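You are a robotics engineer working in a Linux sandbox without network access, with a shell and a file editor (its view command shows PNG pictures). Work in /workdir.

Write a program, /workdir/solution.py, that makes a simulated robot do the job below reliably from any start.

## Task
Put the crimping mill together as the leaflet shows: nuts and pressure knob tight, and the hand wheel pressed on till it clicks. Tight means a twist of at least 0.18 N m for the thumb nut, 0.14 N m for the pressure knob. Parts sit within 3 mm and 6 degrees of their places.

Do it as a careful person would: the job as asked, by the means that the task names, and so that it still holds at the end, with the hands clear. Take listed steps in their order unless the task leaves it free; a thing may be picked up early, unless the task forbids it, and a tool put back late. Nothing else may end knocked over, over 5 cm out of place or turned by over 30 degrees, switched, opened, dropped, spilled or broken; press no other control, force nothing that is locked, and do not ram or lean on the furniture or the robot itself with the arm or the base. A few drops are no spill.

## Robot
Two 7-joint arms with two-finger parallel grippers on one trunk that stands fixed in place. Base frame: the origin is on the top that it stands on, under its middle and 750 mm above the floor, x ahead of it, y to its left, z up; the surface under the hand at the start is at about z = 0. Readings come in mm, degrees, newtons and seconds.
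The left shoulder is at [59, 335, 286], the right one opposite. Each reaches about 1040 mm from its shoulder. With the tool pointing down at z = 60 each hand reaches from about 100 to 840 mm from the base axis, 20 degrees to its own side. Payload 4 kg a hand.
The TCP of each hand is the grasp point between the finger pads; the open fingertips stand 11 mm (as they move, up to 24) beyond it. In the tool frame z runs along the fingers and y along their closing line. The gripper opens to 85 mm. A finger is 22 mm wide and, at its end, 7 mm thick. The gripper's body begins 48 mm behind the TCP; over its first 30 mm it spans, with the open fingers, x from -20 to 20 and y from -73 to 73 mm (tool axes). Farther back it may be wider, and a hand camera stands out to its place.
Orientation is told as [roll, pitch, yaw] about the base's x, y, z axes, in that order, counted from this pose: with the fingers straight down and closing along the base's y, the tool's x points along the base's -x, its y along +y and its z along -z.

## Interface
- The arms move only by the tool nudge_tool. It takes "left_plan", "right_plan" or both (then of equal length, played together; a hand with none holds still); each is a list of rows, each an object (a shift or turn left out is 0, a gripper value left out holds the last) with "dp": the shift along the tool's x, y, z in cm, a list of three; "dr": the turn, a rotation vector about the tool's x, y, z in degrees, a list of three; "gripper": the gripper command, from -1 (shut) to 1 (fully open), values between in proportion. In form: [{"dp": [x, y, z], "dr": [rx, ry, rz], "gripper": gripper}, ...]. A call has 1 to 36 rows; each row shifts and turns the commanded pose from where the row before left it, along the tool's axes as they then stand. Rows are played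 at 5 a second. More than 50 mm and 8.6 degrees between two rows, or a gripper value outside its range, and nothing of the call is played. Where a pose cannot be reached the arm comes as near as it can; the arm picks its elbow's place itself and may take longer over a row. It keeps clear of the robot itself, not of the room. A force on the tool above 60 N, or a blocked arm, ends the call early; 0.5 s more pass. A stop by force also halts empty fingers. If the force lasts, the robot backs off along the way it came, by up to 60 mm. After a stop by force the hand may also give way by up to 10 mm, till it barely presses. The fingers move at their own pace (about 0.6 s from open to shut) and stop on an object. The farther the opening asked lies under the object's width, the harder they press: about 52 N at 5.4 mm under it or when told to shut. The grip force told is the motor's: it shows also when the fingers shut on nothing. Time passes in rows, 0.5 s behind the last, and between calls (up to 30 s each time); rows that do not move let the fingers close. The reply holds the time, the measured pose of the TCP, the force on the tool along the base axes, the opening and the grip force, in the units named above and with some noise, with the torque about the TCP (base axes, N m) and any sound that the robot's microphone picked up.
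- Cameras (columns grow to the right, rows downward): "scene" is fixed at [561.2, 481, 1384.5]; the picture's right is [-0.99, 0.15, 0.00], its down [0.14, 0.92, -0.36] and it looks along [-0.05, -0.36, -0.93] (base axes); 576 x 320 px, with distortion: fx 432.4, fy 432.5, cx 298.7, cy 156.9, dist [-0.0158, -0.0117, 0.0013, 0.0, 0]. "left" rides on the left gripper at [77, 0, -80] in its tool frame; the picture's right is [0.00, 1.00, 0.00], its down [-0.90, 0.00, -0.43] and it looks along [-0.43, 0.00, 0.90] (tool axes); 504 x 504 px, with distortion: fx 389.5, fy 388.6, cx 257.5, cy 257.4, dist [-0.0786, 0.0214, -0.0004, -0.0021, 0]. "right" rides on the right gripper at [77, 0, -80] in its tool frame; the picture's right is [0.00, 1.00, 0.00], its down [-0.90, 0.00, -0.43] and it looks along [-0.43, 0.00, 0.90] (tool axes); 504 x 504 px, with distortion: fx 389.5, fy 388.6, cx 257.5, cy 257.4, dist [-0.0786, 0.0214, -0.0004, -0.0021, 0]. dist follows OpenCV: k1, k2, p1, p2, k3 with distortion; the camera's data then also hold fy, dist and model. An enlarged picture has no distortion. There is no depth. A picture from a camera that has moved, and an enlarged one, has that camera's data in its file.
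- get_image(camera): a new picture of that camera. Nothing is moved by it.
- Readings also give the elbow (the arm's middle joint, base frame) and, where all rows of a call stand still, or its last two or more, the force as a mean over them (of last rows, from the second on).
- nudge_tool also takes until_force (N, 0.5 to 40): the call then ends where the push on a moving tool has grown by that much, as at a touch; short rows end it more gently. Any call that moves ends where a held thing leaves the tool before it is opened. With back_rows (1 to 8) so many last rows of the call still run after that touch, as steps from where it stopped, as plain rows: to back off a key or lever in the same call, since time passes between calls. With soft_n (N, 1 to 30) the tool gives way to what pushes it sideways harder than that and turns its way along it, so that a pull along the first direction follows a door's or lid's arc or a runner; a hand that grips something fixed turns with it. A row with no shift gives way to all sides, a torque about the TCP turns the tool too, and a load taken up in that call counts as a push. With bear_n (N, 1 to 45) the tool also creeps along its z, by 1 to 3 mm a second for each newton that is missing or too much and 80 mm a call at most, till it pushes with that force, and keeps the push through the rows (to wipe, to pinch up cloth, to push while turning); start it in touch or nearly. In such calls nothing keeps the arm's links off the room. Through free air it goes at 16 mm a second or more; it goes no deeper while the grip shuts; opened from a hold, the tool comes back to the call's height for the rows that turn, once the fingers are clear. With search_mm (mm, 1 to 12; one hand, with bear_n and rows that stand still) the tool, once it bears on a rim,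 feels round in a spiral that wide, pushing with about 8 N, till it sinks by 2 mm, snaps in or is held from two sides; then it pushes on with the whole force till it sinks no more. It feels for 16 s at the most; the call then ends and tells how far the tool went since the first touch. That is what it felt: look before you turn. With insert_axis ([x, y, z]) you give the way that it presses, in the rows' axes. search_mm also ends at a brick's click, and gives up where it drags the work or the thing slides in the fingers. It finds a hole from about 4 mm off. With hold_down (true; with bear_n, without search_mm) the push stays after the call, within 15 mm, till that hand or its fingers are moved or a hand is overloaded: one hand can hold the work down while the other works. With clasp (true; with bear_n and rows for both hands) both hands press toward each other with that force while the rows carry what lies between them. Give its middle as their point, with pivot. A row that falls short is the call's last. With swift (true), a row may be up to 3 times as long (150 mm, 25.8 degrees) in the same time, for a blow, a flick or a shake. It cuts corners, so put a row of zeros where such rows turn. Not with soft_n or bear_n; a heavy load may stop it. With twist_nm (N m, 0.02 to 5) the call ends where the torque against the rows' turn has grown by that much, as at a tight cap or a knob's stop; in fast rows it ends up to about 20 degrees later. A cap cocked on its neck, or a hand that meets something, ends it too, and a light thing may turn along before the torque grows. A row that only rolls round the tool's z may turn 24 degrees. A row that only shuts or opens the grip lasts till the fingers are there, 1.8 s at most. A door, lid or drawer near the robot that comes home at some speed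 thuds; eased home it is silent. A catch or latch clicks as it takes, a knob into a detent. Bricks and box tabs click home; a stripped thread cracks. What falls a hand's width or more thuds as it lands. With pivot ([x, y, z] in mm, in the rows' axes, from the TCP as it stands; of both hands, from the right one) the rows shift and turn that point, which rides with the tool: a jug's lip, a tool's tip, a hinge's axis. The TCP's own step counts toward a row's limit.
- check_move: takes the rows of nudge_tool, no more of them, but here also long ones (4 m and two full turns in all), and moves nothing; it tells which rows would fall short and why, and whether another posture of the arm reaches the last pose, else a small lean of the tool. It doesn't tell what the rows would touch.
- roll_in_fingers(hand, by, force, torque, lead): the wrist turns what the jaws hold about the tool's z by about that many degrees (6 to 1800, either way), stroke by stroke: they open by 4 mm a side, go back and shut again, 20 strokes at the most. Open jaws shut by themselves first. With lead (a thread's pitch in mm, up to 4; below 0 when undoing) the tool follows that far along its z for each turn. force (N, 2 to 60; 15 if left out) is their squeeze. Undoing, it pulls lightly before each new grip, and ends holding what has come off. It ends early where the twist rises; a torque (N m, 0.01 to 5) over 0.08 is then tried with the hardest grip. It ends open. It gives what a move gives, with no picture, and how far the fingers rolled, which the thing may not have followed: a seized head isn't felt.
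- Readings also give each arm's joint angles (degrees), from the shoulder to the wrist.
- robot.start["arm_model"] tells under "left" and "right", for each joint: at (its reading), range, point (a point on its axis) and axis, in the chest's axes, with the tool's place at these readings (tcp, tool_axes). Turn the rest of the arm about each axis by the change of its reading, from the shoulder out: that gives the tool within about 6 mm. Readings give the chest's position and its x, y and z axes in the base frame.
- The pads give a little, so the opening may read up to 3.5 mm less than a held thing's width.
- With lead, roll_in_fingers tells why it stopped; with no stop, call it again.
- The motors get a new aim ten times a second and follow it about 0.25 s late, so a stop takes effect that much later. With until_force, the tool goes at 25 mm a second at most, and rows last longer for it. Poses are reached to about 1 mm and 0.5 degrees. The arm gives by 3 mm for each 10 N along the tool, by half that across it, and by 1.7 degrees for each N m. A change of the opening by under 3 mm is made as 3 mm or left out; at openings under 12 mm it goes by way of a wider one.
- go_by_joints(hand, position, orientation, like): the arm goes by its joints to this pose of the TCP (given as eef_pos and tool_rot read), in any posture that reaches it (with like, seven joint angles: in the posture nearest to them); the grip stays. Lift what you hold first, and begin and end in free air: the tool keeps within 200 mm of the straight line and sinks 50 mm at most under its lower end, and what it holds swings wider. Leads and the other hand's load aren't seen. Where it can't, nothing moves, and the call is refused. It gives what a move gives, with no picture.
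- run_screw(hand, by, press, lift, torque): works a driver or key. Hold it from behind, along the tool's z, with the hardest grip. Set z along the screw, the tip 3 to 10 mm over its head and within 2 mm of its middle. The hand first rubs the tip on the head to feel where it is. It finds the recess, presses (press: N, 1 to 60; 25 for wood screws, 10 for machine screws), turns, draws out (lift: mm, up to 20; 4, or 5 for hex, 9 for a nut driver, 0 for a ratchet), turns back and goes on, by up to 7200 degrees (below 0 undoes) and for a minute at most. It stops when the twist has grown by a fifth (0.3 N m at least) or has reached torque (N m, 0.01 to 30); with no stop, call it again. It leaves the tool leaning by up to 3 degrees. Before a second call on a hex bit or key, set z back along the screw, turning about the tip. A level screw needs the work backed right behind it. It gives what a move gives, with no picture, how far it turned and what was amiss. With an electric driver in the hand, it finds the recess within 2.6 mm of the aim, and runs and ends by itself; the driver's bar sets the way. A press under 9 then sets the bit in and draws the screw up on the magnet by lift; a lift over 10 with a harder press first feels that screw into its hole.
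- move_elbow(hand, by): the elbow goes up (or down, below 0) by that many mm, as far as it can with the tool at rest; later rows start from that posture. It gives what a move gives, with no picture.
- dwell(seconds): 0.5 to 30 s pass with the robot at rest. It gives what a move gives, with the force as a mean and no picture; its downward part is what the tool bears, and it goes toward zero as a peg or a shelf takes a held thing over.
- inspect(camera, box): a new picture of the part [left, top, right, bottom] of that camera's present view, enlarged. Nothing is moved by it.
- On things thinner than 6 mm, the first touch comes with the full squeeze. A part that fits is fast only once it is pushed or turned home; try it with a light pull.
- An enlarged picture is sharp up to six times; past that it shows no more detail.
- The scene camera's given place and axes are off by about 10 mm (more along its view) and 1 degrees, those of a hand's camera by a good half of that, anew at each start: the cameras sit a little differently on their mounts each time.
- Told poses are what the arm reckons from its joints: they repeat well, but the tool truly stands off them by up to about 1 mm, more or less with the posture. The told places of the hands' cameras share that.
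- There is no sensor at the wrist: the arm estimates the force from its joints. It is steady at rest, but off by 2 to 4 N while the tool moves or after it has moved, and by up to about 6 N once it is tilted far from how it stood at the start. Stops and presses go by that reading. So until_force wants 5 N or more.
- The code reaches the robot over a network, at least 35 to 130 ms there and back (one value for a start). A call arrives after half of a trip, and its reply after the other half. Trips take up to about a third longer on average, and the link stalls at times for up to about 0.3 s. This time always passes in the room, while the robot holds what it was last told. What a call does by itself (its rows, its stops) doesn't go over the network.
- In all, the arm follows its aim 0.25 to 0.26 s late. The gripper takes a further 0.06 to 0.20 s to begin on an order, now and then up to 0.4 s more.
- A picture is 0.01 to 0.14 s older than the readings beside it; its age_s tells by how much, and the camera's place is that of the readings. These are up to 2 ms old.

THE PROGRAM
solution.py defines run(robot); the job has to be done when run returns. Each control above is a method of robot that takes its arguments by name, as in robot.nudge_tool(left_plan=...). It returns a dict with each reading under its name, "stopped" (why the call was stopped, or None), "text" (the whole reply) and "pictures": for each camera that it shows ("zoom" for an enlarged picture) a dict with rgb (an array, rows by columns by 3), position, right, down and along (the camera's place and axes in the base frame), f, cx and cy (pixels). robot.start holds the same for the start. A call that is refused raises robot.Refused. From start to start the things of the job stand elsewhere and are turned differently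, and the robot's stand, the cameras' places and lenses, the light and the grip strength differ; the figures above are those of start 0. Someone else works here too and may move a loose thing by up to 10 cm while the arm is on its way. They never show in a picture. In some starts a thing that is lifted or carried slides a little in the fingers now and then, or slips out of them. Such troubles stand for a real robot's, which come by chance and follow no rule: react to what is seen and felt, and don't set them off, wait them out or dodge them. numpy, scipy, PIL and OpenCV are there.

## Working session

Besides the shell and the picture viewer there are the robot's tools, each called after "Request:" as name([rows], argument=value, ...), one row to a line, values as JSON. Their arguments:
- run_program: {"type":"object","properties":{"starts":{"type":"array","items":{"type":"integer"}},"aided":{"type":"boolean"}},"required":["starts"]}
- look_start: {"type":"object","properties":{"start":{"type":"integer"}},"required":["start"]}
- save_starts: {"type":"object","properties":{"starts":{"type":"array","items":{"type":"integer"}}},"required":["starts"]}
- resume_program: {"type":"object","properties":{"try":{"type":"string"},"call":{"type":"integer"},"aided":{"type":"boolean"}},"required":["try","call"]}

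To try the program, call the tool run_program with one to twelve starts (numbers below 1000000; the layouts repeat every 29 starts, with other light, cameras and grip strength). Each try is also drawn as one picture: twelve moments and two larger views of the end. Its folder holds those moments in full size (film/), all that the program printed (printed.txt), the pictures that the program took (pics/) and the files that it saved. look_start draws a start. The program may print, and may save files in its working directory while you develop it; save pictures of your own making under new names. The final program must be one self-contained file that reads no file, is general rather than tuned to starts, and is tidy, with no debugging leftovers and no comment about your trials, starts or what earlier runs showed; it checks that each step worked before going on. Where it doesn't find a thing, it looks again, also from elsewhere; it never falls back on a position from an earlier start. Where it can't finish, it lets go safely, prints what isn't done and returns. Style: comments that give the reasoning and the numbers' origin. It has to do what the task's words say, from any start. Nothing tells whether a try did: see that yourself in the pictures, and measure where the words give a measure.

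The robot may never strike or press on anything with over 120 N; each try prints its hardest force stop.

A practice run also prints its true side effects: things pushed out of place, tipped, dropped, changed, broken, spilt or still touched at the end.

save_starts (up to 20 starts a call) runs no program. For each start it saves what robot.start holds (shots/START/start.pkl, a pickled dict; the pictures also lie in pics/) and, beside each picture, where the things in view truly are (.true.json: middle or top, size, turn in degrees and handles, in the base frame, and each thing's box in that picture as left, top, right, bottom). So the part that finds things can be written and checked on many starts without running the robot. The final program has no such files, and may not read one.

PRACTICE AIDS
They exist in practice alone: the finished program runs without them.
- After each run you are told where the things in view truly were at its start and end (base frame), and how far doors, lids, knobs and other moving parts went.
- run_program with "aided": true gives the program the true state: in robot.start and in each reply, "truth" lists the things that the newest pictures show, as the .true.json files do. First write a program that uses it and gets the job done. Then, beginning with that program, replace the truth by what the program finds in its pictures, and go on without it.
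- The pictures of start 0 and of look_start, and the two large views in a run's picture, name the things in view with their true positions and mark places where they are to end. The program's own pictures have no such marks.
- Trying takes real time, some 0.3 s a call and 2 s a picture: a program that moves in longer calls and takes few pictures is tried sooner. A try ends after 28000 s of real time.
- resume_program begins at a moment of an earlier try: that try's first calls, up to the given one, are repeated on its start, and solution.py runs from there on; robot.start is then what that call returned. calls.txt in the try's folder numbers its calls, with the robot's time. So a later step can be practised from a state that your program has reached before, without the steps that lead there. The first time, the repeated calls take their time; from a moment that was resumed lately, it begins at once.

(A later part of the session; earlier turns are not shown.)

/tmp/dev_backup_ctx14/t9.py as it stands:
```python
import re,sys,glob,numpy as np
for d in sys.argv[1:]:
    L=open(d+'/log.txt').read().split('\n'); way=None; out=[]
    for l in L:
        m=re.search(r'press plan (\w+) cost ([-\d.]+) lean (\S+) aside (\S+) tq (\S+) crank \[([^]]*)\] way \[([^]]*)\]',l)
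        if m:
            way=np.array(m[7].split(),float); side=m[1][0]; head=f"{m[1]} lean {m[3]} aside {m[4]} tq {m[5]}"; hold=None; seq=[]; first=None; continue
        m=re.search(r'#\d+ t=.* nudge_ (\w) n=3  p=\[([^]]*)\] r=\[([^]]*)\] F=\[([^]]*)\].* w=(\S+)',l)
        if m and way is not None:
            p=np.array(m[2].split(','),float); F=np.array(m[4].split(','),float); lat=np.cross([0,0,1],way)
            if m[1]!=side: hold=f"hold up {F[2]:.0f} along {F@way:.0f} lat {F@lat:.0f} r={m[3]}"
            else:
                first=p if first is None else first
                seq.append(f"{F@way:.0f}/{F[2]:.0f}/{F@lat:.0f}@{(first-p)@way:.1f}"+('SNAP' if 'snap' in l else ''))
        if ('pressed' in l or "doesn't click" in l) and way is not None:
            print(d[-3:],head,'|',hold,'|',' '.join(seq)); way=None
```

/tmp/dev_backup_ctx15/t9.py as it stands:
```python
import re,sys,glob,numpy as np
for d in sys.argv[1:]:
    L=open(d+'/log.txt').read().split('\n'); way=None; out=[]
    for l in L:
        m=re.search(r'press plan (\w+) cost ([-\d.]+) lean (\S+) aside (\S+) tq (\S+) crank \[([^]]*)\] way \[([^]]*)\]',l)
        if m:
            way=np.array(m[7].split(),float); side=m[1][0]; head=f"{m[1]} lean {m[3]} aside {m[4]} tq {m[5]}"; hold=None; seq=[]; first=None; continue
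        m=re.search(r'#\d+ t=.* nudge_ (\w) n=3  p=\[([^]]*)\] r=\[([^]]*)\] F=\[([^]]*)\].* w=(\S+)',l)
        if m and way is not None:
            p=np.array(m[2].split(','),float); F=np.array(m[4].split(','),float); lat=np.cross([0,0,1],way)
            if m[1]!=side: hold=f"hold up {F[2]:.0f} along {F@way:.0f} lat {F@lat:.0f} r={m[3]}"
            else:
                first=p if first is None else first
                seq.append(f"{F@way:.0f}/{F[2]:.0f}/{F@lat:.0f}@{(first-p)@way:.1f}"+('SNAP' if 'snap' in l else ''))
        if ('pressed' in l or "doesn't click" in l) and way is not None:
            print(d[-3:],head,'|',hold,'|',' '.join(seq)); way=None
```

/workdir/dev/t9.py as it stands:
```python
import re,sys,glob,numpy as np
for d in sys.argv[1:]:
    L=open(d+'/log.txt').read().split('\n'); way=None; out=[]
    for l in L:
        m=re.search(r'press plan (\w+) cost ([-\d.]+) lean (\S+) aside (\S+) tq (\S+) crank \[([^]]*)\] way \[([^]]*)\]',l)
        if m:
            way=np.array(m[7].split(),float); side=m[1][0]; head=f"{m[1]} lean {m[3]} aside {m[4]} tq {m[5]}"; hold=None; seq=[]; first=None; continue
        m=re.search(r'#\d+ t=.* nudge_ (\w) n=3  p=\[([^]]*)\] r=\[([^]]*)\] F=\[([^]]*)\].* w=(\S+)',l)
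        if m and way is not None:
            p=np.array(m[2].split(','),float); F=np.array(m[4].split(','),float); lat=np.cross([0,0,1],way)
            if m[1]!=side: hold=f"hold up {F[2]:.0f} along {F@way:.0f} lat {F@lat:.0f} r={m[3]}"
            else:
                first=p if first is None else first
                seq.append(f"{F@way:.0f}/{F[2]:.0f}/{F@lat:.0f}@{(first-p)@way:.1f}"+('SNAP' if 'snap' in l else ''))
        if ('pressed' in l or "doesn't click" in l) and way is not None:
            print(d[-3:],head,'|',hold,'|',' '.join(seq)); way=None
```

Request:
run_program(starts=[213,222,219,217,210,220,205,211])

```text
start 213: the program ran to its end; ended at 1685 s after 763 calls; force stops 0; side effects: none; picture: runs/038_start213/film.png
truly, at the start (base frame, mm): mill frame middle [499.0, 21.0, 55.0], turned -138.0 degrees; low bearing middle [601.0, -204.0, 11.0], turned 174.0 degrees; low bearing middle [563.0, -312.0, 11.0], turned -10.0 degrees; middle bearing middle [630.0, -312.0, 19.0], turned -133.0 degrees; middle bearing middle [671.0, -347.0, 19.0], turned 1.0 degrees; top bearing middle [694.0, -263.0, 15.0], turned 87.0 degrees; top bearing middle [548.0, -372.0, 14.0], turned 30.0 degrees; lower roller middle [491.0, -287.0, 25.0], turned 178.0 degrees; upper roller middle [423.0, -296.0, 25.0], turned 178.0 degrees; pressure bar middle [504.0, 260.0, 18.0], turned 90.0 degrees; top yoke middle [429.0, 260.0, 18.0], turned 90.0 degrees; feed table middle [673.0, 369.0, 23.0], turned 155.0 degrees; delivery table middle [606.0, 252.0, 25.0], turned -148.0 degrees; paper guide middle [554.0, -195.0, 15.0], turned -79.0 degrees; paper guide middle [655.0, -396.0, 15.0], turned -141.0 degrees; thumb nut middle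 [551.0, 453.0, 8.0], turned 111.0 degrees
truly, at the end (base frame, mm): mill frame middle [499.0, 21.0, 55.0], turned -138.0 degrees; low bearing middle [454.0, -19.0, 28.0], turned -138.0 degrees; middle bearing middle [454.0, -18.0, 48.0], turned 42.0 degrees; top bearing middle [454.0, -18.0, 71.0], turned -138.0 degrees; lower roller middle [497.0, 20.0, 34.0], turned -49.0 degrees; upper roller middle [504.0, 26.0, 61.0], turned -49.0 degrees; pressure bar middle [499.0, 22.0, 84.0], turned -138.0 degrees; top yoke middle [499.0, 21.0, 94.0], turned 41.0 degrees; feed table middle [465.0, 60.0, 26.0], turned -138.0 degrees; delivery table middle [533.0, -17.0, 26.0], turned 42.0 degrees; paper guide middle [481.0, 78.0, 51.0], turned 41.0 degrees; paper guide middle [445.0, 46.0, 51.0], turned -138.0 degrees; thumb nut middle [441.0, -4.0, 105.0], turned 167.0 degrees; thumb nut middle [557.0, 46.0, 105.0], turned 83.0 degrees; pressure knob middle [499.0, 21.0, 106.0], turned 74.0 degrees; hand wheel middle [430.0, -40.0, 34.0], turned -49.0 degrees
[560] Trying again: the thumb nut has left the fingers.
[763] missing [] 1685.1 3482

start 222: the program ran to its end; ended at 1732 s after 855 calls; force stops 0; side effects: none; picture: runs/038_start222/film.png
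truly, at the start (base frame, mm): mill frame middle [462.0, -63.0, 55.0], turned -87.0 degrees; low bearing middle [708.0, -107.0, 11.0], turned 53.0 degrees; low bearing middle [717.0, -242.0, 11.0], turned -23.0 degrees; middle bearing middle [536.0, -189.0, 9.0], turned 136.0 degrees; middle bearing middle [753.0, -272.0, 19.0], turned 176.0 degrees; top bearing middle [467.0, -284.0, 9.0], turned 77.0 degrees; top bearing middle [667.0, -131.0, 14.0], turned -42.0 degrees; lower roller middle [638.0, -285.0, 25.0], turned -134.0 degrees; upper roller middle [599.0, -341.0, 25.0], turned -134.0 degrees; pressure bar middle [263.0, 110.0, 18.0], turned 139.0 degrees; top yoke middle [214.0, 54.0, 18.0], turned 139.0 degrees; feed table middle [316.0, 163.0, 25.0], turned 139.0 degrees; delivery table middle [361.0, 215.0, 25.0], turned 139.0 degrees; paper guide middle [759.0, -190.0, 15.0], turned 154.0 degrees; paper guide middle [819.0, -245.0, 15.0], turned 56.0 degrees; thumb nut middle [201.0, 206.0, 13.0], turned 49.0 degrees
truly, at the end (base frame, mm): mill frame middle [462.0, -63.0, 55.0], turned -87.0 degrees; middle bearing middle [459.0, -3.0, 48.0], turned -87.0 degrees; top bearing middle [459.0, -3.0, 71.0], turned 93.0 degrees; top bearing middle [465.0, -123.0, 71.0], turned -87.0 degrees; lower roller middle [461.0, -60.0, 34.0], turned -177.0 degrees; upper roller middle [462.0, -69.0, 61.0], turned -177.0 degrees; pressure bar middle [462.0, -63.0, 84.0], turned -87.0 degrees; top yoke middle [463.0, -63.0, 94.0], turned 93.0 degrees; feed table middle [514.0, -60.0, 26.0], turned 93.0 degrees; delivery table middle [410.0, -66.0, 26.0], turned -87.0 degrees; paper guide middle [517.0, -84.0, 51.0], turned 93.0 degrees; paper guide middle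 [515.0, -36.0, 51.0], turned 93.0 degrees; thumb nut middle [479.0, -2.0, 105.0], turned 151.0 degrees; thumb nut middle [445.0, -124.0, 105.0], turned -77.0 degrees; pressure knob middle [463.0, -63.0, 106.0], turned 60.0 degrees; hand wheel middle [457.0, 29.0, 34.0], turned -177.0 degrees
[741] Trying again: the pressure knob stops 10.6 mm short of its seat.
[855] missing [] 1732.1 3770

start 219: the program ran to its end; ended at 1600 s after 742 calls; force stops 0; side effects: none; picture: runs/038_start219/film.png
truly, at the start (base frame, mm): mill frame middle [468.0, -10.0, 55.0], turned -5.0 degrees; low bearing middle [694.0, -200.0, 11.0], turned -174.0 degrees; low bearing middle [627.0, -220.0, 11.0], turned 129.0 degrees; middle bearing middle [697.0, -256.0, 19.0], turned 61.0 degrees; middle bearing middle [461.0, -290.0, 14.0], turned -23.0 degrees; top bearing middle [561.0, -174.0, 9.0], turned 138.0 degrees; top bearing middle [804.0, -210.0, 14.0], turned -72.0 degrees; lower roller middle [622.0, -289.0, 25.0], turned -130.0 degrees; upper roller middle [588.0, -348.0, 25.0], turned -130.0 degrees; pressure bar middle [243.0, 111.0, 18.0], turned 130.0 degrees; top yoke middle [186.0, 62.0, 18.0], turned 130.0 degrees; feed table middle [275.0, 166.0, 25.0], turned 123.0 degrees; delivery table middle [355.0, 200.0, 25.0], turned 130.0 degrees; paper guide middle [764.0, -240.0, 15.0], turned -9.0 degrees; paper guide middle [815.0, -283.0, 15.0], turned -34.0 degrees; thumb nut middle [255.0, 325.0, 13.0], turned 0.0 degrees
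truly, at the end (base frame, mm): mill frame middle [468.0, -10.0, 55.0], turned -5.0 degrees; low bearing middle [408.0, -5.0, 28.0], turned 175.0 degrees; middle bearing middle [408.0, -5.0, 48.0], turned 175.0 degrees; top bearing middle [408.0, -5.0, 71.0], turned 175.0 degrees; lower roller middle [466.0, -10.0, 34.0], turned -95.0 degrees; upper roller middle [475.0, -11.0, 61.0], turned -95.0 degrees; pressure bar middle [468.0, -10.0, 84.0], turned -5.0 degrees; top yoke middle [468.0, -10.0, 94.0], turned 175.0 degrees; feed table middle [473.0, 42.0, 26.0], turned 175.0 degrees; delivery table middle [464.0, -62.0, 26.0], turned 175.0 degrees; paper guide middle [449.0, 47.0, 51.0], turned -5.0 degrees; paper guide middle [497.0, 43.0, 51.0], turned -5.0 degrees; thumb nut middle [526.0, -35.0, 105.0], turned 81.0 degrees; thumb nut middle [410.0, 15.0, 105.0], turned -63.0 degrees; pressure knob middle [468.0, -10.0, 106.0], turned 68.0 degrees; hand wheel middle [376.0, -2.0, 34.0], turned -95.0 degrees
[742] missing [] 1599.7 3475

start 217: the program ran to its end; ended at 1876 s after 910 calls; force stops 0; side effects: none; picture: runs/038_start217/film.png
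truly, at the start (base frame, mm): mill frame middle [515.0, -215.0, 55.0], turned -38.0 degrees; low bearing middle [700.0, -531.0, 6.0], turned -7.0 degrees; low bearing middle [654.0, -387.0, 11.0], turned 71.0 degrees; middle bearing middle [615.0, -494.0, 19.0], turned -152.0 degrees; middle bearing middle [691.0, -651.0, 14.0], turned -85.0 degrees; top bearing middle [617.0, -574.0, 14.0], turned -105.0 degrees; top bearing middle [551.0, -530.0, 14.0], turned 138.0 degrees; lower roller middle [489.0, -480.0, 25.0], turned -180.0 degrees; upper roller middle [422.0, -492.0, 25.0], turned -180.0 degrees; pressure bar middle [521.0, 103.0, 18.0], turned 90.0 degrees; top yoke middle [446.0, 104.0, 18.0], turned 90.0 degrees; feed table middle [596.0, 98.0, 25.0], turned 90.0 degrees; delivery table middle [664.0, 97.0, 25.0], turned 90.0 degrees; paper guide middle [623.0, -435.0, 15.0], turned -132.0 degrees; paper guide middle [546.0, -580.0, 9.0], turned 117.0 degrees; thumb nut middle [678.0, 195.0, 13.0], turned -63.0 degrees
truly, at the end (base frame, mm): mill frame middle [515.0, -215.0, 55.0], turned -38.0 degrees; low bearing middle [563.0, -252.0, 28.0], turned 142.0 degrees; middle bearing middle [468.0, -179.0, 48.0], turned -38.0 degrees; top bearing middle [468.0, -178.0, 71.0], turned 142.0 degrees; lower roller middle [513.0, -214.0, 34.0], turned -128.0 degrees; upper roller middle [519.0, -219.0, 61.0], turned -128.0 degrees; pressure bar middle [516.0, -215.0, 84.0], turned -38.0 degrees; top yoke middle [515.0, -215.0, 94.0], turned -38.0 degrees; feed table middle [547.0, -175.0, 26.0], turned 142.0 degrees; delivery table middle [483.0, -256.0, 26.0], turned 142.0 degrees; paper guide middle [568.0, -187.0, 51.0], turned -38.0 degrees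; paper guide middle [530.0, -157.0, 51.0], turned -38.0 degrees; thumb nut middle [480.0, -162.0, 105.0], turned -158.0 degrees; thumb nut middle [550.0, -268.0, 105.0], turned -5.0 degrees; pressure knob middle [515.0, -215.0, 106.0], turned 34.0 degrees; hand wheel middle [442.0, -159.0, 34.0], turned 52.0 degrees
[555] Trying again: the thumb nut has left the fingers.
[622] Trying again: the thumb nut has left the fingers.
[762] Trying again: no way is found to press on the hand wheel.
[910] missing [] 1875.6 3754

start 210: the program ran to its end; ended at 2096 s after 976 calls; force stops 0; side effects: none; picture: runs/038_start210/film.png
truly, at the start (base frame, mm): mill frame middle [432.0, 0.0, 55.0], turned 58.0 degrees; low bearing middle [625.0, -53.0, 11.0], turned -158.0 degrees; low bearing middle [601.0, -110.0, 11.0], turned -166.0 degrees; middle bearing middle [831.0, -134.0, 19.0], turned -126.0 degrees; middle bearing middle [690.0, -117.0, 19.0], turned -103.0 degrees; top bearing middle [789.0, -110.0, 14.0], turned -30.0 degrees; top bearing middle [705.0, -170.0, 14.0], turned 148.0 degrees; lower roller middle [610.0, -198.0, 25.0], turned -127.0 degrees; upper roller middle [579.0, -258.0, 25.0], turned -127.0 degrees; pressure bar middle [257.0, 181.0, 18.0], turned 135.0 degrees; top yoke middle [204.0, 127.0, 18.0], turned 135.0 degrees; feed table middle [313.0, 230.0, 25.0], turned 135.0 degrees; delivery table middle [256.0, 374.0, 25.0], turned -49.0 degrees; paper guide middle [649.0, -153.0, 15.0], turned 83.0 degrees; paper guide middle [760.0, -205.0, 16.0], turned 143.0 degrees; thumb nut middle [229.0, 270.0, 13.0], turned 125.0 degrees
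truly, at the end (base frame, mm): mill frame middle [432.0, 0.0, 55.0], turned 58.0 degrees; low bearing middle [464.0, 51.0, 28.0], turned -122.0 degrees; low bearing middle [401.0, -51.0, 28.0], turned -121.0 degrees; middle bearing middle [401.0, -51.0, 48.0], turned -122.0 degrees; top bearing middle [400.0, -51.0, 71.0], turned -121.0 degrees; lower roller middle [431.0, -3.0, 34.0], turned -32.0 degrees; upper roller middle [436.0, 5.0, 61.0], turned -32.0 degrees; pressure bar middle [433.0, 0.0, 84.0], turned 58.0 degrees; top yoke middle [433.0, 0.0, 94.0], turned 58.0 degrees; feed table middle [388.0, 27.0, 26.0], turned -122.0 degrees; delivery table middle [477.0, -28.0, 26.0], turned 58.0 degrees; paper guide middle [398.0, 49.0, 51.0], turned -122.0 degrees; paper guide middle [373.0, 8.0, 51.0], turned 58.0 degrees; thumb nut middle [481.0, 40.0, 105.0], turned -180.0 degrees; thumb nut middle [384.0, -41.0, 105.0], turned 124.0 degrees; pressure knob middle [433.0, 0.0, 106.0], turned 119.0 degrees
[169] Trying again: the delivery table has left the fingers.
[198] Trying again: the delivery table has left the fingers.
[401] Trying again: the middle bearing has left the fingers.
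[553] Trying again: the top bearing has left the fingers.
[743] Trying again: the thumb nut has left the fingers.
[976] missing [] 2096.1 4022

start 220: the program ran to its end; ended at 1867 s after 875 calls; force stops 0; side effects: none; picture: runs/038_start220/film.png
truly, at the start (base frame, mm): mill frame middle [382.0, -23.0, 55.0], turned 131.0 degrees; low bearing middle [552.0, -97.0, 6.0], turned -45.0 degrees; low bearing middle [625.0, -88.0, 11.0], turned 171.0 degrees; middle bearing middle [724.0, -96.0, 19.0], turned 130.0 degrees; middle bearing middle [671.0, -149.0, 19.0], turned 140.0 degrees; top bearing middle [736.0, -183.0, 14.0], turned -17.0 degrees; top bearing middle [753.0, -34.0, 9.0], turned 19.0 degrees; lower roller middle [615.0, -206.0, 25.0], turned -135.0 degrees; upper roller middle [576.0, -261.0, 25.0], turned -135.0 degrees; pressure bar middle [264.0, 183.0, 18.0], turned 137.0 degrees; top yoke middle [213.0, 128.0, 18.0], turned 137.0 degrees; feed table middle [290.0, 235.0, 25.0], turned 142.0 degrees; delivery table middle [364.0, 285.0, 25.0], turned 137.0 degrees; paper guide middle [832.0, -199.0, 16.0], turned 0.0 degrees; paper guide middle [734.0, -237.0, 15.0], turned -48.0 degrees; thumb nut middle [258.0, 422.0, 13.0], turned 152.0 degrees
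truly, at the end (base frame, mm): mill frame middle [382.0, -23.0, 55.0], turned 131.0 degrees; low bearing middle [421.0, -68.0, 28.0], turned 131.0 degrees; low bearing middle [342.0, 23.0, 28.0], turned 131.0 degrees; middle bearing middle [421.0, -68.0, 48.0], turned 131.0 degrees; middle bearing middle [342.0, 23.0, 48.0], turned 131.0 degrees; top bearing middle [342.0, 23.0, 71.0], turned 131.0 degrees; lower roller middle [380.0, -21.0, 34.0], turned -139.0 degrees; upper roller middle [386.0, -27.0, 61.0], turned -139.0 degrees; pressure bar middle [381.0, -23.0, 84.0], turned 131.0 degrees; top yoke middle [382.0, -23.0, 94.0], turned 131.0 degrees; feed table middle [421.0, 12.0, 26.0], turned 131.0 degrees; delivery table middle [343.0, -57.0, 26.0], turned 131.0 degrees; paper guide middle [408.0, 32.0, 51.0], turned 131.0 degrees; paper guide middle [440.0, -5.0, 51.0], turned -49.0 degrees; thumb nut middle [358.0, 36.0, 105.0], turned -70.0 degrees; thumb nut middle [406.0, -81.0, 105.0], turned 48.0 degrees
[307] Trying again: the low bearing has left the fingers.
[609] Trying again: the right hand stays 131 mm and 0 degrees short of its goal.
[875] missing [] 1867.1 3876

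start 205: the program ran to its end; ended at 1573 s after 718 calls; force stops 0; side effects: none; picture: runs/038_start205/film.png
truly, at the start (base frame, mm): mill frame middle [477.0, -14.0, 55.0], turned 20.0 degrees; low bearing middle [676.0, -118.0, 11.0], turned 175.0 degrees; low bearing middle [746.0, -203.0, 11.0], turned -130.0 degrees; middle bearing middle [728.0, -164.0, 19.0], turned 126.0 degrees; middle bearing middle [672.0, -185.0, 19.0], turned 113.0 degrees; top bearing middle [766.0, -239.0, 14.0], turned 121.0 degrees; top bearing middle [710.0, -259.0, 14.0], turned 136.0 degrees; lower roller middle [611.0, -266.0, 25.0], turned -139.0 degrees; upper roller middle [568.0, -318.0, 25.0], turned -139.0 degrees; pressure bar middle [258.0, 122.0, 18.0], turned 137.0 degrees; top yoke middle [207.0, 67.0, 18.0], turned 137.0 degrees; feed table middle [313.0, 174.0, 25.0], turned 137.0 degrees; delivery table middle [359.0, 224.0, 25.0], turned 137.0 degrees; paper guide middle [722.0, -300.0, 15.0], turned 106.0 degrees; paper guide middle [794.0, -342.0, 4.0], turned -41.0 degrees; thumb nut middle [288.0, 327.0, 13.0], turned 17.0 degrees
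truly, at the end (base frame, mm): mill frame middle [477.0, -14.0, 55.0], turned 20.0 degrees; low bearing middle [534.0, 6.0, 28.0], turned 20.0 degrees; middle bearing middle [420.0, -34.0, 48.0], turned 20.0 degrees; top bearing middle [420.0, -34.0, 71.0], turned 19.0 degrees; lower roller middle [475.0, -15.0, 34.0], turned -71.0 degrees; upper roller middle [483.0, -12.0, 61.0], turned -70.0 degrees; pressure bar middle [477.0, -14.0, 84.0], turned -160.0 degrees; top yoke middle [477.0, -13.0, 94.0], turned -160.0 degrees; feed table middle [459.0, 36.0, 26.0], turned -160.0 degrees; delivery table middle [494.0, -62.0, 26.0], turned -160.0 degrees; paper guide middle [436.0, 31.0, 51.0], turned 19.0 degrees; paper guide middle [481.0, 46.0, 51.0], turned 19.0 degrees; thumb nut middle [540.0, -12.0, 105.0], turned -175.0 degrees; thumb nut middle [414.0, -15.0, 105.0], turned -104.0 degrees; pressure knob middle [477.0, -13.0, 106.0], turned 30.0 degrees; hand wheel middle [390.0, -45.0, 34.0], turned -71.0 degrees
[718] missing [] 1572.9 3413

start 211: the program ran to its end; ended at 2040 s after 997 calls; force stops 0; side effects: none; picture: runs/038_start211/film.png
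truly, at the start (base frame, mm): mill frame middle [512.0, 21.0, 55.0], turned 34.0 degrees; low bearing middle [628.0, -370.0, 11.0], turned -157.0 degrees; low bearing middle [557.0, -218.0, 11.0], turned 92.0 degrees; middle bearing middle [645.0, -258.0, 19.0], turned 93.0 degrees; middle bearing middle [619.0, -196.0, 19.0], turned 175.0 degrees; top bearing middle [551.0, -324.0, 14.0], turned 80.0 degrees; top bearing middle [564.0, -184.0, 14.0], turned 94.0 degrees; lower roller middle [474.0, -275.0, 25.0], turned 177.0 degrees; upper roller middle [407.0, -283.0, 25.0], turned 177.0 degrees; pressure bar middle [508.0, 242.0, 18.0], turned 93.0 degrees; top yoke middle [434.0, 239.0, 18.0], turned 93.0 degrees; feed table middle [584.0, 241.0, 25.0], turned 93.0 degrees; delivery table middle [652.0, 244.0, 25.0], turned 93.0 degrees; paper guide middle [595.0, -280.0, 15.0], turned -34.0 degrees; paper guide middle [433.0, -181.0, 9.0], turned -79.0 degrees; thumb nut middle [599.0, 346.0, 13.0], turned 42.0 degrees
truly, at the end (base frame, mm): mill frame middle [512.0, 21.0, 55.0], turned 34.0 degrees; middle bearing middle [462.0, -13.0, 48.0], turned 34.0 degrees; top bearing middle [462.0, -13.0, 71.0], turned 34.0 degrees; lower roller middle [510.0, 19.0, 34.0], turned -56.0 degrees; upper roller middle [518.0, 25.0, 61.0], turned -56.0 degrees; pressure bar middle [512.0, 21.0, 84.0], turned -146.0 degrees; top yoke middle [512.0, 21.0, 94.0], turned 34.0 degrees; feed table middle [483.0, 64.0, 26.0], turned -146.0 degrees; delivery table middle [541.0, -22.0, 26.0], turned -146.0 degrees; paper guide middle [501.0, 80.0, 51.0], turned -146.0 degrees; paper guide middle [461.0, 53.0, 51.0], turned 34.0 degrees; thumb nut middle [451.0, 4.0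, 105.0], turned 106.0 degrees; thumb nut middle [573.0, 38.0, 105.0], turned -116.0 degrees; pressure knob middle [512.0, 21.0, 106.0], turned -71.0 degrees; hand wheel middle [436.0, -31.0, 34.0], turned 124.0 degrees
[127] Trying again: the fingers shut to 0.0 mm on the feed table, which is 50 mm wide.
[138] Trying again: the feed table isn't seen where it lay.
[191] Trying again: the feed table isn't seen where it lay.
[265] Trying again: the delivery table isn't seen where it lay.
[894] Trying again: the hand wheel stops 12.2 mm short of its seat.
[997] missing [] 2039.9 3966
```

```bash
cd /workdir/runs; for d in 038_start*; do echo "== $d"; grep -h '^!!' $d/log.txt | cut -c1-200; grep -h -c BUG $d/log.txt; grep -h leant $d/log.txt | cut -c1-200; done; python3 /workdir/dev/t9.py 038_start*; ls 038_start213
```

```text
== 038_start205
!! missing [] 1572.9 3413
0
== 038_start210
!! Trying again: the delivery table has left the fingers.
!! Trying again: the delivery table has left the fingers.
!! Trying again: the middle bearing has left the fingers.
!! Trying again: the top bearing has left the fingers.
!! Trying again: the thumb nut has left the fingers.
!! missing [] 2096.1 4022
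0
== 038_start211
!! Trying again: the fingers shut to 0.0 mm on the feed table, which is 50 mm wide.
!! Trying again: the feed table isn't seen where it lay.
!! Trying again: the feed table isn't seen where it lay.
!! Trying again: the delivery table isn't seen where it lay.
!! Trying again: the hand wheel stops 12.2 mm short of its seat.
!! missing [] 2039.9 3966
0
== 038_start213
!! Trying again: the thumb nut has left the fingers.
!! missing [] 1685.1 3482
0
== 038_start217
!! Trying again: the thumb nut has left the fingers.
!! Trying again: the thumb nut has left the fingers.
!! Trying again: no way is found to press on the hand wheel.
!! missing [] 1875.6 3754
0
== 038_start219
!! missing [] 1599.7 3475
0
== 038_start220
!! Trying again: the low bearing has left the fingers.
!! Trying again: the right hand stays 131 mm and 0 degrees short of its goal.
!! missing [] 1867.1 3876
0
== 038_start222
!! Trying again: the pressure knob stops 10.6 mm short of its seat.
!! missing [] 1732.1 3770
0
205 left lean 28 aside 0 tq 7.4 | hold up -0 along 0 lat 1 r=-0.1, -0.2, 143.9 | 6/-2/-1@0.0 12/-2/-1@0.3 16/-1/-2@0.6 21/-0/-3@1.1 25/4/-4@1.9SNAP 5/-0/-0@1.4 1/-1/1@1.1
210 right lean 20 aside -20 tq 7.2 | hold up 0 along 0 lat 1 r=0.1, -23.9, -121.7 | -1/0/0@0.0 -0/0/0@5.5 9/1/1@27.5 15/3/1@27.8 22/5/2@29.2SNAP -0/0/-0@26.8
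211 right lean 20 aside 30 tq 8.3 | hold up -0 along 2 lat -0 r=-0.3, 0.0, -144.1 | 12/1/-0@0.0 21/4/-1@0.5 26/7/-1@1.7SNAP 0/-2/0@-1.1
213 right lean 20 aside -20 tq 5.9 | hold up 1 along -0 lat -0 r=-0.3, -24.0, -138.3 | -1/-1/-2@0.0 6/1/-1@20.8 12/3/-0@21.2 20/6/1@22.7SNAP -1/-1/-1@20.6
217 left lean 20 aside 30 tq 6.0 | hold up 3 along -2 lat 1 r=-0.1, -23.8, 141.8 | -0/2/-1@0.0 9/2/-3@20.1 16/6/-4@20.2 22/9/-4@20.6 31/12/-6@22.0SNAP 1/-1/-1@17.5
219 left lean 28 aside -10 tq 6.4 | hold up 1 along 0 lat -1 r=-0.2, 0.1, 144.1 | -2/1/1@0.0 6/2/-0@21.2 13/4/-0@21.8 20/5/-1@22.1 25/8/-2@23.2SNAP -3/0/1@22.1
220 left lean 20 aside 30 tq 7.2 | hold up -0 along 1 lat 1 r=0.1, 0.0, 144.0 | 10/1/-3@0.0 16/4/-3@0.6 24/6/-5@0.8 31/8/-6@1.3 39/12/-7@2.3SNAP 1/3/-1@-3.6
222 right lean 44 aside -40 tq 11.0 | hold up 1 along -1 lat -1 r=-0.1, 0.0, 92.8 | -2/-2/2@0.0 8/-4/-1@21.2 13/-4/-0@21.5 17/-4/-2@22.6SNAP 4/-2/1@22.0 1/-2/-0@21.8
calls.txt
film
film.png
log.txt
pics
printed.txt
s0044_leaf.jpg
s0054_leaf.jpg
s0112_tray.jpg
s0127_tray.jpg
s0134_examfeedtable.jpg
s0145_load.jpg
s0148_load.jpg
s0154_seatfeedtable.jpg
s0158_examdeliverytable.jpg
s0171_load.jpg
s0174_load.jpg
s0180_seatdeliverytable.jpg
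s0190_exampaperguide.jpg
s0201_load.jpg
s0204_load.jpg
s0210_seatpaperguide.jpg
s0214_exampaperguide.jpg
s0227_load.jpg
s0230_load.jpg
s0236_seatpaperguide.jpg
s0241_examlowbearing.jpg
s0252_load.jpg
s0255_load.jpg
s0269_seatlowbearing.jpg
s0282_examlowbearing.jpg
s0298_load.jpg
s0301_load.jpg
s0312_seatlowbearing.jpg
s0319_examlowerroller.jpg
s0331_load.jpg
s0334_load.jpg
s0340_seatlowerroller.jpg
s0346_exammiddlebearing.jpg
s0357_load.jpg
s0360_load.jpg
s0375_seatmiddlebearing.jpg
s0384_exammiddlebearing.jpg
s0402_load.jpg
s0405_load.jpg
s0416_seatmiddlebearing.jpg
s0422_examupperroller.jpg
s0434_load.jpg
s0437_load.jpg
s0443_seatupperroller.jpg
s0448_examtopbearing.jpg
s0459_load.jpg
s0462_load.jpg
s0468_seattopbearing.jpg
s0473_examtopbearing.jpg
s0484_load.jpg
s0487_load.jpg
s0493_seattopbearing.jpg
s0502_exampressurebar.jpg
s0514_load.jpg
s0517_load.jpg
s0526_seatpressurebar.jpg
s0531_examyoke.jpg
s0539_load.jpg
s0542_load.jpg
s0548_seatyoke.jpg
s0553_examthumbnut.jpg
s0578_examthumbnut.jpg
s0586_load.jpg
s0589_load.jpg
s0611_seatthumbnut.jpg
s0618_examthumbnut.jpg
s0628_load.jpg
s0631_load.jpg
s0658_seatthumbnut.jpg
s0663_exampressureknob.jpg
s0673_load.jpg
s0676_load.jpg
s0690_seatpressureknob.jpg
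s0696_examhandwheel.jpg
s0711_load.jpg
s0714_load.jpg
s0720_seathandwheel.jpg
solution.py
state_127.pkl
state_154.pkl
state_180.pkl
state_210.pkl
state_236.pkl
state_269.pkl
state_312.pkl
state_340.pkl
state_375.pkl
state_416.pkl
state_443.pkl
state_468.pkl
state_493.pkl
state_526.pkl
state_548.pkl
state_564.pkl
state_611.pkl
state_658.pkl
state_690.pkl
```

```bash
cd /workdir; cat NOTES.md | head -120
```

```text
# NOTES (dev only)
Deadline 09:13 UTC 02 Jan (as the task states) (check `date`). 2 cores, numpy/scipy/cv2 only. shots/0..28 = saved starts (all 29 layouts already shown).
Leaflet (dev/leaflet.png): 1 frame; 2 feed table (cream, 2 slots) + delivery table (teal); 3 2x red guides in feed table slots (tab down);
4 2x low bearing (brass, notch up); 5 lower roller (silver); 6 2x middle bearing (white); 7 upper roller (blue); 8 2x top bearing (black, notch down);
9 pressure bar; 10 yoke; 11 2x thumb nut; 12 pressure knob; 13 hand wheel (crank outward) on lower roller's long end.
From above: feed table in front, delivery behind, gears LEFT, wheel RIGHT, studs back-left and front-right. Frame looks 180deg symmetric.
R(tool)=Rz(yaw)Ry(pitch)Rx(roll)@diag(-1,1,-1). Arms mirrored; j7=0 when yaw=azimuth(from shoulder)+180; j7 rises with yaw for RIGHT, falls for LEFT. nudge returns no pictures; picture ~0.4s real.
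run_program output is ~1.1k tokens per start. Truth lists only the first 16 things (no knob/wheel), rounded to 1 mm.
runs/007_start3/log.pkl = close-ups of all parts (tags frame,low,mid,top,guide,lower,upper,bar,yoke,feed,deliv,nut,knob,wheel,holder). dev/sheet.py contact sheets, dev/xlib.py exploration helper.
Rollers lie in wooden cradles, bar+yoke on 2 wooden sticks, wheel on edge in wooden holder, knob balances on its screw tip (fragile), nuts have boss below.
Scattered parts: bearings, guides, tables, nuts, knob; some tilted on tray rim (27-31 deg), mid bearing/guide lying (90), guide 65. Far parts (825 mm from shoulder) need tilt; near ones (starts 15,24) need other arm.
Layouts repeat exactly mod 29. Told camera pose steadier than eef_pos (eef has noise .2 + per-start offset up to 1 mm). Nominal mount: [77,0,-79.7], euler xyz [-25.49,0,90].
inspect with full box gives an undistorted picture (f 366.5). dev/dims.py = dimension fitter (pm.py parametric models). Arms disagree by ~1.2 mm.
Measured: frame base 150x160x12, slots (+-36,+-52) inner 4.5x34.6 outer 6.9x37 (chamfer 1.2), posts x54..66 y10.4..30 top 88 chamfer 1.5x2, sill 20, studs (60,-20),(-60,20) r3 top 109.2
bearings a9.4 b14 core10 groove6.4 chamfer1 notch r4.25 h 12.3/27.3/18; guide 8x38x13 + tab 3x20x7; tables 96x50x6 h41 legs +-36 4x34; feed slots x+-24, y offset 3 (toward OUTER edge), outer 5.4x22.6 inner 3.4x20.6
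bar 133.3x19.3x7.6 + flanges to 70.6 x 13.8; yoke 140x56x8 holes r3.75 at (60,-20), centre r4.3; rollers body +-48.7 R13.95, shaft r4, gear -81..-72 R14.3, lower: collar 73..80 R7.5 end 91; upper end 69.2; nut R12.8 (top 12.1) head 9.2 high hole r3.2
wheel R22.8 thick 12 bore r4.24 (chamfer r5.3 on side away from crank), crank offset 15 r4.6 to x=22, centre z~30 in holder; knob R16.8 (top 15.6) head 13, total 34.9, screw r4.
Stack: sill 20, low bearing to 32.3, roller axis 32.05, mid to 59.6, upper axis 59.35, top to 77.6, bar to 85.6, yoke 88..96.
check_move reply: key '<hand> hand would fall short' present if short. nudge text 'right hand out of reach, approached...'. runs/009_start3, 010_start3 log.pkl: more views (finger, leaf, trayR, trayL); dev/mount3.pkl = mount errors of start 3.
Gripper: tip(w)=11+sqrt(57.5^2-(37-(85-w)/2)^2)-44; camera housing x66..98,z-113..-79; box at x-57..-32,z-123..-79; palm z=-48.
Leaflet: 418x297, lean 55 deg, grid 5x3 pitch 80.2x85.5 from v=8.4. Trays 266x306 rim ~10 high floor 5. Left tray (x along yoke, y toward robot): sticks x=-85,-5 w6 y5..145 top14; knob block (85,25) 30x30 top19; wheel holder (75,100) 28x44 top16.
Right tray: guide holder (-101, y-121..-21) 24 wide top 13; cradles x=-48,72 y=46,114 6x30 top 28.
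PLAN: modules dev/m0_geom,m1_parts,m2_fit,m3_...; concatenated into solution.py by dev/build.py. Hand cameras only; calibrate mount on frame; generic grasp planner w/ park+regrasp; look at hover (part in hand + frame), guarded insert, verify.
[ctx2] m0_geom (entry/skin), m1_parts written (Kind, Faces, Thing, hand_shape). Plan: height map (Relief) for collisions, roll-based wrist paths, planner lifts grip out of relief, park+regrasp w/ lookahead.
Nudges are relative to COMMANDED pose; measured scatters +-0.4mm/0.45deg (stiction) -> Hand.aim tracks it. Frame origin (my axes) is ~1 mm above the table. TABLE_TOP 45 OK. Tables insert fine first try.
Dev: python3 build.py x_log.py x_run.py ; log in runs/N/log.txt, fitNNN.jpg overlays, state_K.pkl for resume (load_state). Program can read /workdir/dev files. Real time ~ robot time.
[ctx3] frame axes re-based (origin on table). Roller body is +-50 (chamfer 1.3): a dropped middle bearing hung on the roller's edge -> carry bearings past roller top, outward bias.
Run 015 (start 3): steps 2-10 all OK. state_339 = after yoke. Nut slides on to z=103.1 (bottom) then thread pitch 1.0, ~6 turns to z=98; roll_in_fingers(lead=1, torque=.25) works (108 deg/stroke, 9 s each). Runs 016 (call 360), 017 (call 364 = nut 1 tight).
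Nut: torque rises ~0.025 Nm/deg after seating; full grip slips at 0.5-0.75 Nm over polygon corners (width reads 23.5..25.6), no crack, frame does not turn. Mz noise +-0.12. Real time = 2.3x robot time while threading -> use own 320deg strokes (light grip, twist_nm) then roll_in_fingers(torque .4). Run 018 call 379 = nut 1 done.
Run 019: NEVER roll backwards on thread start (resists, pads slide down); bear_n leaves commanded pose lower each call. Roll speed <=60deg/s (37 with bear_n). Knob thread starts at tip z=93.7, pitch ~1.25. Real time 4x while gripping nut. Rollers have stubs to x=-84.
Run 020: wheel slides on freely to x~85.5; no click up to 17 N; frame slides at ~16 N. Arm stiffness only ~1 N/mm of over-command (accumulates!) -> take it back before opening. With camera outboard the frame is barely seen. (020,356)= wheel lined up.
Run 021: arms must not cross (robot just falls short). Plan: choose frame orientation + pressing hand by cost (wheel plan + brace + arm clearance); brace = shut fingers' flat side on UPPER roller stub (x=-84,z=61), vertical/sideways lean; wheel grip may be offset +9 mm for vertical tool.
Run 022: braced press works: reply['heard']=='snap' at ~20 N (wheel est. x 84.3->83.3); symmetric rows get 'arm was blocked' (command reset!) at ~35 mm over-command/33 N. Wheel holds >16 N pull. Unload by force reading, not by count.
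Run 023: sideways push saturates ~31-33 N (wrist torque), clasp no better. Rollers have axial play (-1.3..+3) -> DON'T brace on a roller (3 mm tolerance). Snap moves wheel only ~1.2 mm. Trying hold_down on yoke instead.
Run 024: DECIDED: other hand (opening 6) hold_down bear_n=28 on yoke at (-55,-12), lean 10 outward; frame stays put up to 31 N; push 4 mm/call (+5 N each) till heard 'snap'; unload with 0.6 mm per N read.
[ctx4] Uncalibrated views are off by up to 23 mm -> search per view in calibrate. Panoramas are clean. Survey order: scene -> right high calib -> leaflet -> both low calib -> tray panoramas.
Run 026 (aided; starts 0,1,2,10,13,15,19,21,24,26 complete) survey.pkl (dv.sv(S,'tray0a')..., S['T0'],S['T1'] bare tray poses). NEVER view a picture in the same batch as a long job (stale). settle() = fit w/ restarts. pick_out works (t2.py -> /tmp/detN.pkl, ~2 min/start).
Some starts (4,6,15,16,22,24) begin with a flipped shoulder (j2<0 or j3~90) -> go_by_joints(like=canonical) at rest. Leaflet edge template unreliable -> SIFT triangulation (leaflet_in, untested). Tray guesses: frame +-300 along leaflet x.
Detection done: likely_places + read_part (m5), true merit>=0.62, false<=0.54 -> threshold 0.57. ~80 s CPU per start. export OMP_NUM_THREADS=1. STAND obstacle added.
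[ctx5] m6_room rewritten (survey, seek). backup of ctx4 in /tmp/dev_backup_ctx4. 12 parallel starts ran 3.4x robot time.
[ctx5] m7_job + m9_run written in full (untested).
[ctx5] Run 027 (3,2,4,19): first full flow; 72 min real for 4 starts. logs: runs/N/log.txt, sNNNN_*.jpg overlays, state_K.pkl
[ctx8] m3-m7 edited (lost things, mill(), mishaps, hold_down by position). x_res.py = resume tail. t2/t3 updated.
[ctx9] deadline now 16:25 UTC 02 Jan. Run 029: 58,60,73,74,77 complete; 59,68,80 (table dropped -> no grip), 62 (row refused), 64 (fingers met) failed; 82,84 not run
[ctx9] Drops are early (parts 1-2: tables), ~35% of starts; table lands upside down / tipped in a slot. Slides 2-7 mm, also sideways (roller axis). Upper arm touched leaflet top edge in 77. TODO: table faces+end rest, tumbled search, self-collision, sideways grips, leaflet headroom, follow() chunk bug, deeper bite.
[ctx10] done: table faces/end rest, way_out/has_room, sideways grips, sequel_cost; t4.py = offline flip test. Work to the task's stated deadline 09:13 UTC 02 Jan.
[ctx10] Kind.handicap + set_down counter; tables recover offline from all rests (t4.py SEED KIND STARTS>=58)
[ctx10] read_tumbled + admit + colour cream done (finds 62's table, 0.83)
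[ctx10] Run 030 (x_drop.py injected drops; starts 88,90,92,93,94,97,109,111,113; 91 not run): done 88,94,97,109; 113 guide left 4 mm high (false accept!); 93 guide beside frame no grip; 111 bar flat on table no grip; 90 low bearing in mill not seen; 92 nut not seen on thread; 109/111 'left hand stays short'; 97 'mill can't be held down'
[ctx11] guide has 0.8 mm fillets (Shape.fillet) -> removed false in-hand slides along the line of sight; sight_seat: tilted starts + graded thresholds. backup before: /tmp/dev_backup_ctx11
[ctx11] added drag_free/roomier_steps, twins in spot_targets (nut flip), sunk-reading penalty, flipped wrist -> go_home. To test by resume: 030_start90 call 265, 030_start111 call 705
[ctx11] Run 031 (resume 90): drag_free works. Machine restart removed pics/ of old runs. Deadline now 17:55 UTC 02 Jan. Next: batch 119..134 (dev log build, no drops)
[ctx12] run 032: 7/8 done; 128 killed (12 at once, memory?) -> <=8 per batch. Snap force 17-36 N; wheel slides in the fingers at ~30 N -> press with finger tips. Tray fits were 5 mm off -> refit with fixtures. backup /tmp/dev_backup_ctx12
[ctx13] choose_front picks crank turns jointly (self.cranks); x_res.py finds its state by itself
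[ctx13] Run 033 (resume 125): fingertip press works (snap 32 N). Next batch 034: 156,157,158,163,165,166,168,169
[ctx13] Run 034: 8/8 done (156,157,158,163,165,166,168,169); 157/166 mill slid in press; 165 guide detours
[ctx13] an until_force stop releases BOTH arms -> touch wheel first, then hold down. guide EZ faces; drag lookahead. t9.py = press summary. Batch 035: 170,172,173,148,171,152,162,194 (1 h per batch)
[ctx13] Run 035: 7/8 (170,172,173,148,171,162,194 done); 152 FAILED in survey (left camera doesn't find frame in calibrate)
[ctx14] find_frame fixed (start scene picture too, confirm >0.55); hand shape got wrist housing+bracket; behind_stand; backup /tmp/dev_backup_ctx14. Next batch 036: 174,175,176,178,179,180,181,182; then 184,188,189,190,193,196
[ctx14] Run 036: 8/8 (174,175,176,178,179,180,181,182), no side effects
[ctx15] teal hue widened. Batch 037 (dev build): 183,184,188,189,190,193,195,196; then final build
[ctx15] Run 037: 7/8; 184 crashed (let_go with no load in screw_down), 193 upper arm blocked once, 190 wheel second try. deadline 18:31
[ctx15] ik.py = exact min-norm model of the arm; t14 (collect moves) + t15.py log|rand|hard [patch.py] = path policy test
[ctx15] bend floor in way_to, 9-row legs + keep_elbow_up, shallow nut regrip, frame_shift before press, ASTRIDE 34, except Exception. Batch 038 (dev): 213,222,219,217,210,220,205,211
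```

```bash
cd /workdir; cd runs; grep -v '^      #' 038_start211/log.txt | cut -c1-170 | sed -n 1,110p
```

```text
   recognise frame 0.88 [512.83  22.15 -20.01]
   frame True sup 0.88 n 773 moved [-0.09  0.04 -0.06 -0.04 -0.05  0.04]
   mount left [  2.85  -1.57 -20.38  -0.2   -0.48  -0.05] frame [511.55  20.66  -0.02   0.     0.    33.9 ]
   leaflet [294.32 -10.11   0.     0.     0.    79.  ]
   leaflet fit [291.63 -13.2    2.01  -0.18  -0.16  79.25] 0.8116823824149134
   mount left [  2.88  -1.62 -20.29  -0.22  -0.49  -0.04] frame [511.68  20.65  -0.13   0.     0.    33.88]
   mount right [-2.5   1.66  3.24 -0.15 -0.21  0.48] frame [510.97  21.14  -0.31   0.     0.    33.86]
   recognise tray 0.91 [536.07 288.86  -0.02]
   recognise tray 0.90 [536.81 288.62  -0.07]
   read yoke merit 0.82 at [433.6 238.3  17.8] tilt 0
   read yoke merit 0.39 at [432.8 221.6  11.9] tilt 7
   read yoke merit 0.23 at [455.9 233.5  33. ] tilt 90
   read pressure bar merit 0.78 at [507.9 241.2   9.4] tilt 0
   read pressure bar merit 0.51 at [626.2 228.9   9.6] tilt 12
   read pressure bar merit 0.42 at [392.9 215.   10.6] tilt 8
   read delivery table merit 0.76 at [651.2 243.9  25.5] tilt 0
   read delivery table merit 0.75 at [651.2 243.9  25.5] tilt 0
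   read delivery table merit 0.47 at [653.3 238.6  25.6] tilt 1
   read feed table merit 0.86 at [583.7 240.4  25.4] tilt 0
   read feed table merit 0.37 at [592.3 228.1  26.6] tilt 78
   read feed table merit 0.31 at [402.3 330.1  26.1] tilt 77
   read hand wheel merit 0.72 at [432.4 366.4  31.1] tilt 0
   read hand wheel merit 0.28 at [483.7 263.3  23.1] tilt 8
   read hand wheel merit 0.22 at [492.4 376.4  30.1] tilt 1
   read pressure knob merit 0.86 at [503.7 400.9  22.9] tilt 0
   read pressure knob merit 0.58 at [502.7 405.7  23.5] tilt 28
   read pressure knob merit 0.75 at [503.5 399.2  24.4] tilt 6
   read thumb nut merit 0.76 at [598.5 345.1  12.3] tilt 0
   read thumb nut merit 0.71 at [599.2 449.6   7.3] tilt 6
   read thumb nut merit 0.71 at [599.2 449.6   7.3] tilt 6
   recognise tray 0.99 [ 511.25 -301.04    0.19]
   recognise tray 0.86 [ 512.26 -301.13    0.23]
   read upper roller merit 0.83 at [ 405.7 -282.6   24.5] tilt 0
   read upper roller merit 0.84 at [ 405.7 -282.6   24.5] tilt 0
   read upper roller merit 0.35 at [ 395.4 -282.    18.9] tilt 8
   read lower roller merit 0.82 at [ 473.4 -274.9   24.4] tilt 0
   read lower roller merit 0.25 at [ 534.8 -294.9   19.6] tilt 7
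   read lower roller merit 0.26 at [ 536.4 -279.5   19.9] tilt 7
   read paper guide merit 0.86 at [ 431.6 -179.8    8.8] tilt 90
   read paper guide merit 0.91 at [ 594.  -279.2   13.8] tilt 0
   read paper guide merit 0.86 at [ 431.6 -179.8    8.8] tilt 90
   read low bearing merit 0.89 at [ 555.9 -217.1   10.2] tilt 3
   read low bearing merit 0.86 at [ 626.9 -369.1    9.9] tilt 0
   read top bearing merit 0.88 at [ 549.9 -323.4   13.2] tilt 1
   read top bearing merit 0.86 at [ 562.7 -183.3   13.6] tilt 1
   read top bearing merit 0.27 at [ 538.2 -402.    13.8] tilt 0
   read middle bearing merit 0.87 at [ 644.2 -257.5   17.8] tilt 0
   read middle bearing merit 0.85 at [ 617.8 -195.2   17.8] tilt 0
   read middle bearing merit 0.31 at [ 538.2 -422.    18.5] tilt 23
   front -146.13769058498968
== feed table at call 114 t 201.9 real 768 cpu 184
   read feed table merit 0.90 at [583.8 240.6  25.7] tilt 0 moved [ 0.25  0.04  0.32  0.4  -0.14 -0.01]
   plan feed table  left cost 0.0 drop 0.0 tilt 0 lean 0 hold 0.99 w 50
!! Trying again: the fingers shut to 0.0 mm on the feed table, which is 50 mm wide.
   frame True sup 0.87 n 762 moved [-0.3   0.49  0.01 -0.01  0.02  0.01]
== feed table at call 132 t 258.0 real 826 cpu 188
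   read feed table merit 0.24 at [578.9 235.5  28.1] tilt 84 moved [  -4.67   25.5    20.77   -0.83 -120.38  133.44]
!! Trying again: the feed table isn't seen where it lay.
   frame True sup 0.87 n 793 moved [ 0.06 -0.2   0.12  0.01 -0.02 -0.01]
== feed table at call 150 t 285.3 real 860 cpu 191
   read feed table merit 0.87 at [622.6 242.5  25.5] tilt 0
   read feed table merit 0.27 at [652.5 323.5  47.1] tilt 75
   read feed table merit 0.23 at [562.4 176.3  25.9] tilt 77
   sought feed table
   read feed table merit 0.85 at [622.6 242.5  24.5] tilt 0 moved [ 0.19  0.13 -0.99  0.41 -0.44 -0.06]
   dragged feed table from [622.62 242.54  25.67] to [576.66 203.97  25.67] lost False
   read feed table merit 0.17 at [567.7 194.2  25.2] tilt 0 moved [  -9.56    9.47   -0.46   -0.43    0.45 -179.11]
!! Trying again: the feed table isn't seen where it lay.
   frame True sup 0.88 n 761 moved [-0.27  0.07  0.13 -0.    0.01 -0.01]
== feed table at call 203 t 410.9 real 1092 cpu 242
   read feed table merit 0.78 at [616.3 239.3  26.1] tilt 77
   read feed table merit 0.32 at [660.3 329.5  47.2] tilt 74
   read feed table merit 0.17 at [403.7 345.8  26. ] tilt 77
   sought feed table
   read feed table merit 0.71 at [616.7 239.2  26. ] tilt 77 moved [-0.2   0.09 -0.29  0.34  0.19  0.14]
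   plan feed table PARK 74[ 610.   -114.71   36.54] left cost 18.8 drop 0.0 tilt 51 lean 43 hold 0.80 w 6
   load firm 0.76 n 432 slid 0.81  moved [ 0.57  0.15  1.13 -0.18 -0.07 -0.02]
   read feed table merit 0.82 at [610.9 -95.3  42.1] tilt 74 moved [ 0.37 -0.01 -0.33 -0.13  0.56  0.18]
   plan feed table  left cost 5.8 drop 0.0 tilt 49 lean 25 hold 1.00 w 50
   frame True sup 0.82 n 401 moved [-0.    0.59 -0.04 -0.01 -0.01  0.14]
   load firm 0.84 n 262 slid 0.85  moved [ 0.17  0.16 -0.11 -0.01  0.52  0.08]
   frame True sup 0.89 n 472 moved [ 0.49  0.07  0.03 -0.   -0.01 -0.03]
   load firm 0.86 n 262 slid 0.86  moved [-0.02 -0.01  0.03 -0.01  0.09  0.01]
   frame True sup 0.92 n 424 moved [-0.13 -0.14  0.08 -0.   -0.    0.01]
   inserted [-0.06 -0.31  0.34  0.    0.04  0.04]
   frame True sup 0.88 n 401 moved [-0.15  0.12 -0.23  0.01  0.01 -0.02]
   seat feed table off [-0.17 -0.04  0.48  0.13  0.11  0.09] 8 [(0.83, 352, 6.7), (0.83, 352, 6.7), (0.83, 352, 6.7)]
== delivery table at call 261 t 529.5 real 1333 cpu 311
   read delivery table merit 0.35 at [660.6 244.2  25.5] tilt 0 moved [-0.17 -9.52  0.04 -0.28 -0.11 -0.1 ]
!! Trying again: the delivery table isn't seen where it lay.
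   frame True sup 0.85 n 591 moved [ 0.1  -0.66  0.09  0.01  0.01 -0.03]
== delivery table at call 270 t 541.0 real 1347 cpu 313
   read delivery table merit 0.90 at [673.2 244.8  25.6] tilt 0
   read delivery table merit 0.46 at [674.7 216.2  25.2] tilt 0
   read delivery table merit 0.41 at [671.9 271.7  25.3] tilt 0
   sought delivery table
   read delivery table merit 0.98 at [673.2 245.4  24.8] tilt 0 moved [ 0.76 -0.02 -0.75 -0.01 -0.43 -0.17]
   plan delivery table  left cost 1.5 drop 0.0 tilt 0 lean 0 hold 1.00 w 50
   frame True sup 0.89 n 561 moved [ 0.16  0.35 -0.19  0.03 -0.06 -0.  ]
   load firm 0.90 n 220 slid 0.91  moved [ 0.27 -0.06  0.47 -0.17 -0.22  0.07]
   frame True sup 0.82 n 549 moved [-0.17  0.27  0.19 -0.03  0.04 -0.07]
   load firm 0.92 n 220 slid 0.93  moved [-0.01  0.01 -0.03  0.02  0.04  0.01]
   frame True sup 0.81 n 518 moved [-0.01 -0.13  0.17 -0.04 -0.03 -0.01]
   inserted [ 0.1  -0.07 -0.24 -0.2  -0.04  0.29]
   frame True sup 0.87 n 613 moved [-0.09  0.19 -0.12  0.04  0.04  0.02]
   seat delivery table off [-0.13 -0.13  0.   -0.11  0.05 -0.29] 8 [(0.9, 294, 5.9), (0.9, 294, 5.9), (0.9, 294, 5.9)]
== paper guide at call 306 t 584.5 real 1414 cpu 324
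   read paper guide merit 0.76 at [ 594.1 -280.1   14.9] tilt 1 moved [-0.68  0.73  1.07 -0.   -0.32 -0.16]
   plan paper guide  right cost 0.1 drop 1.0 tilt 1 lean 0 hold 1.00 w 8
   frame True sup 0.89 n 466 moved [ 0.33 -1.01 -0.21 -0.06  0.06  0.05]
```

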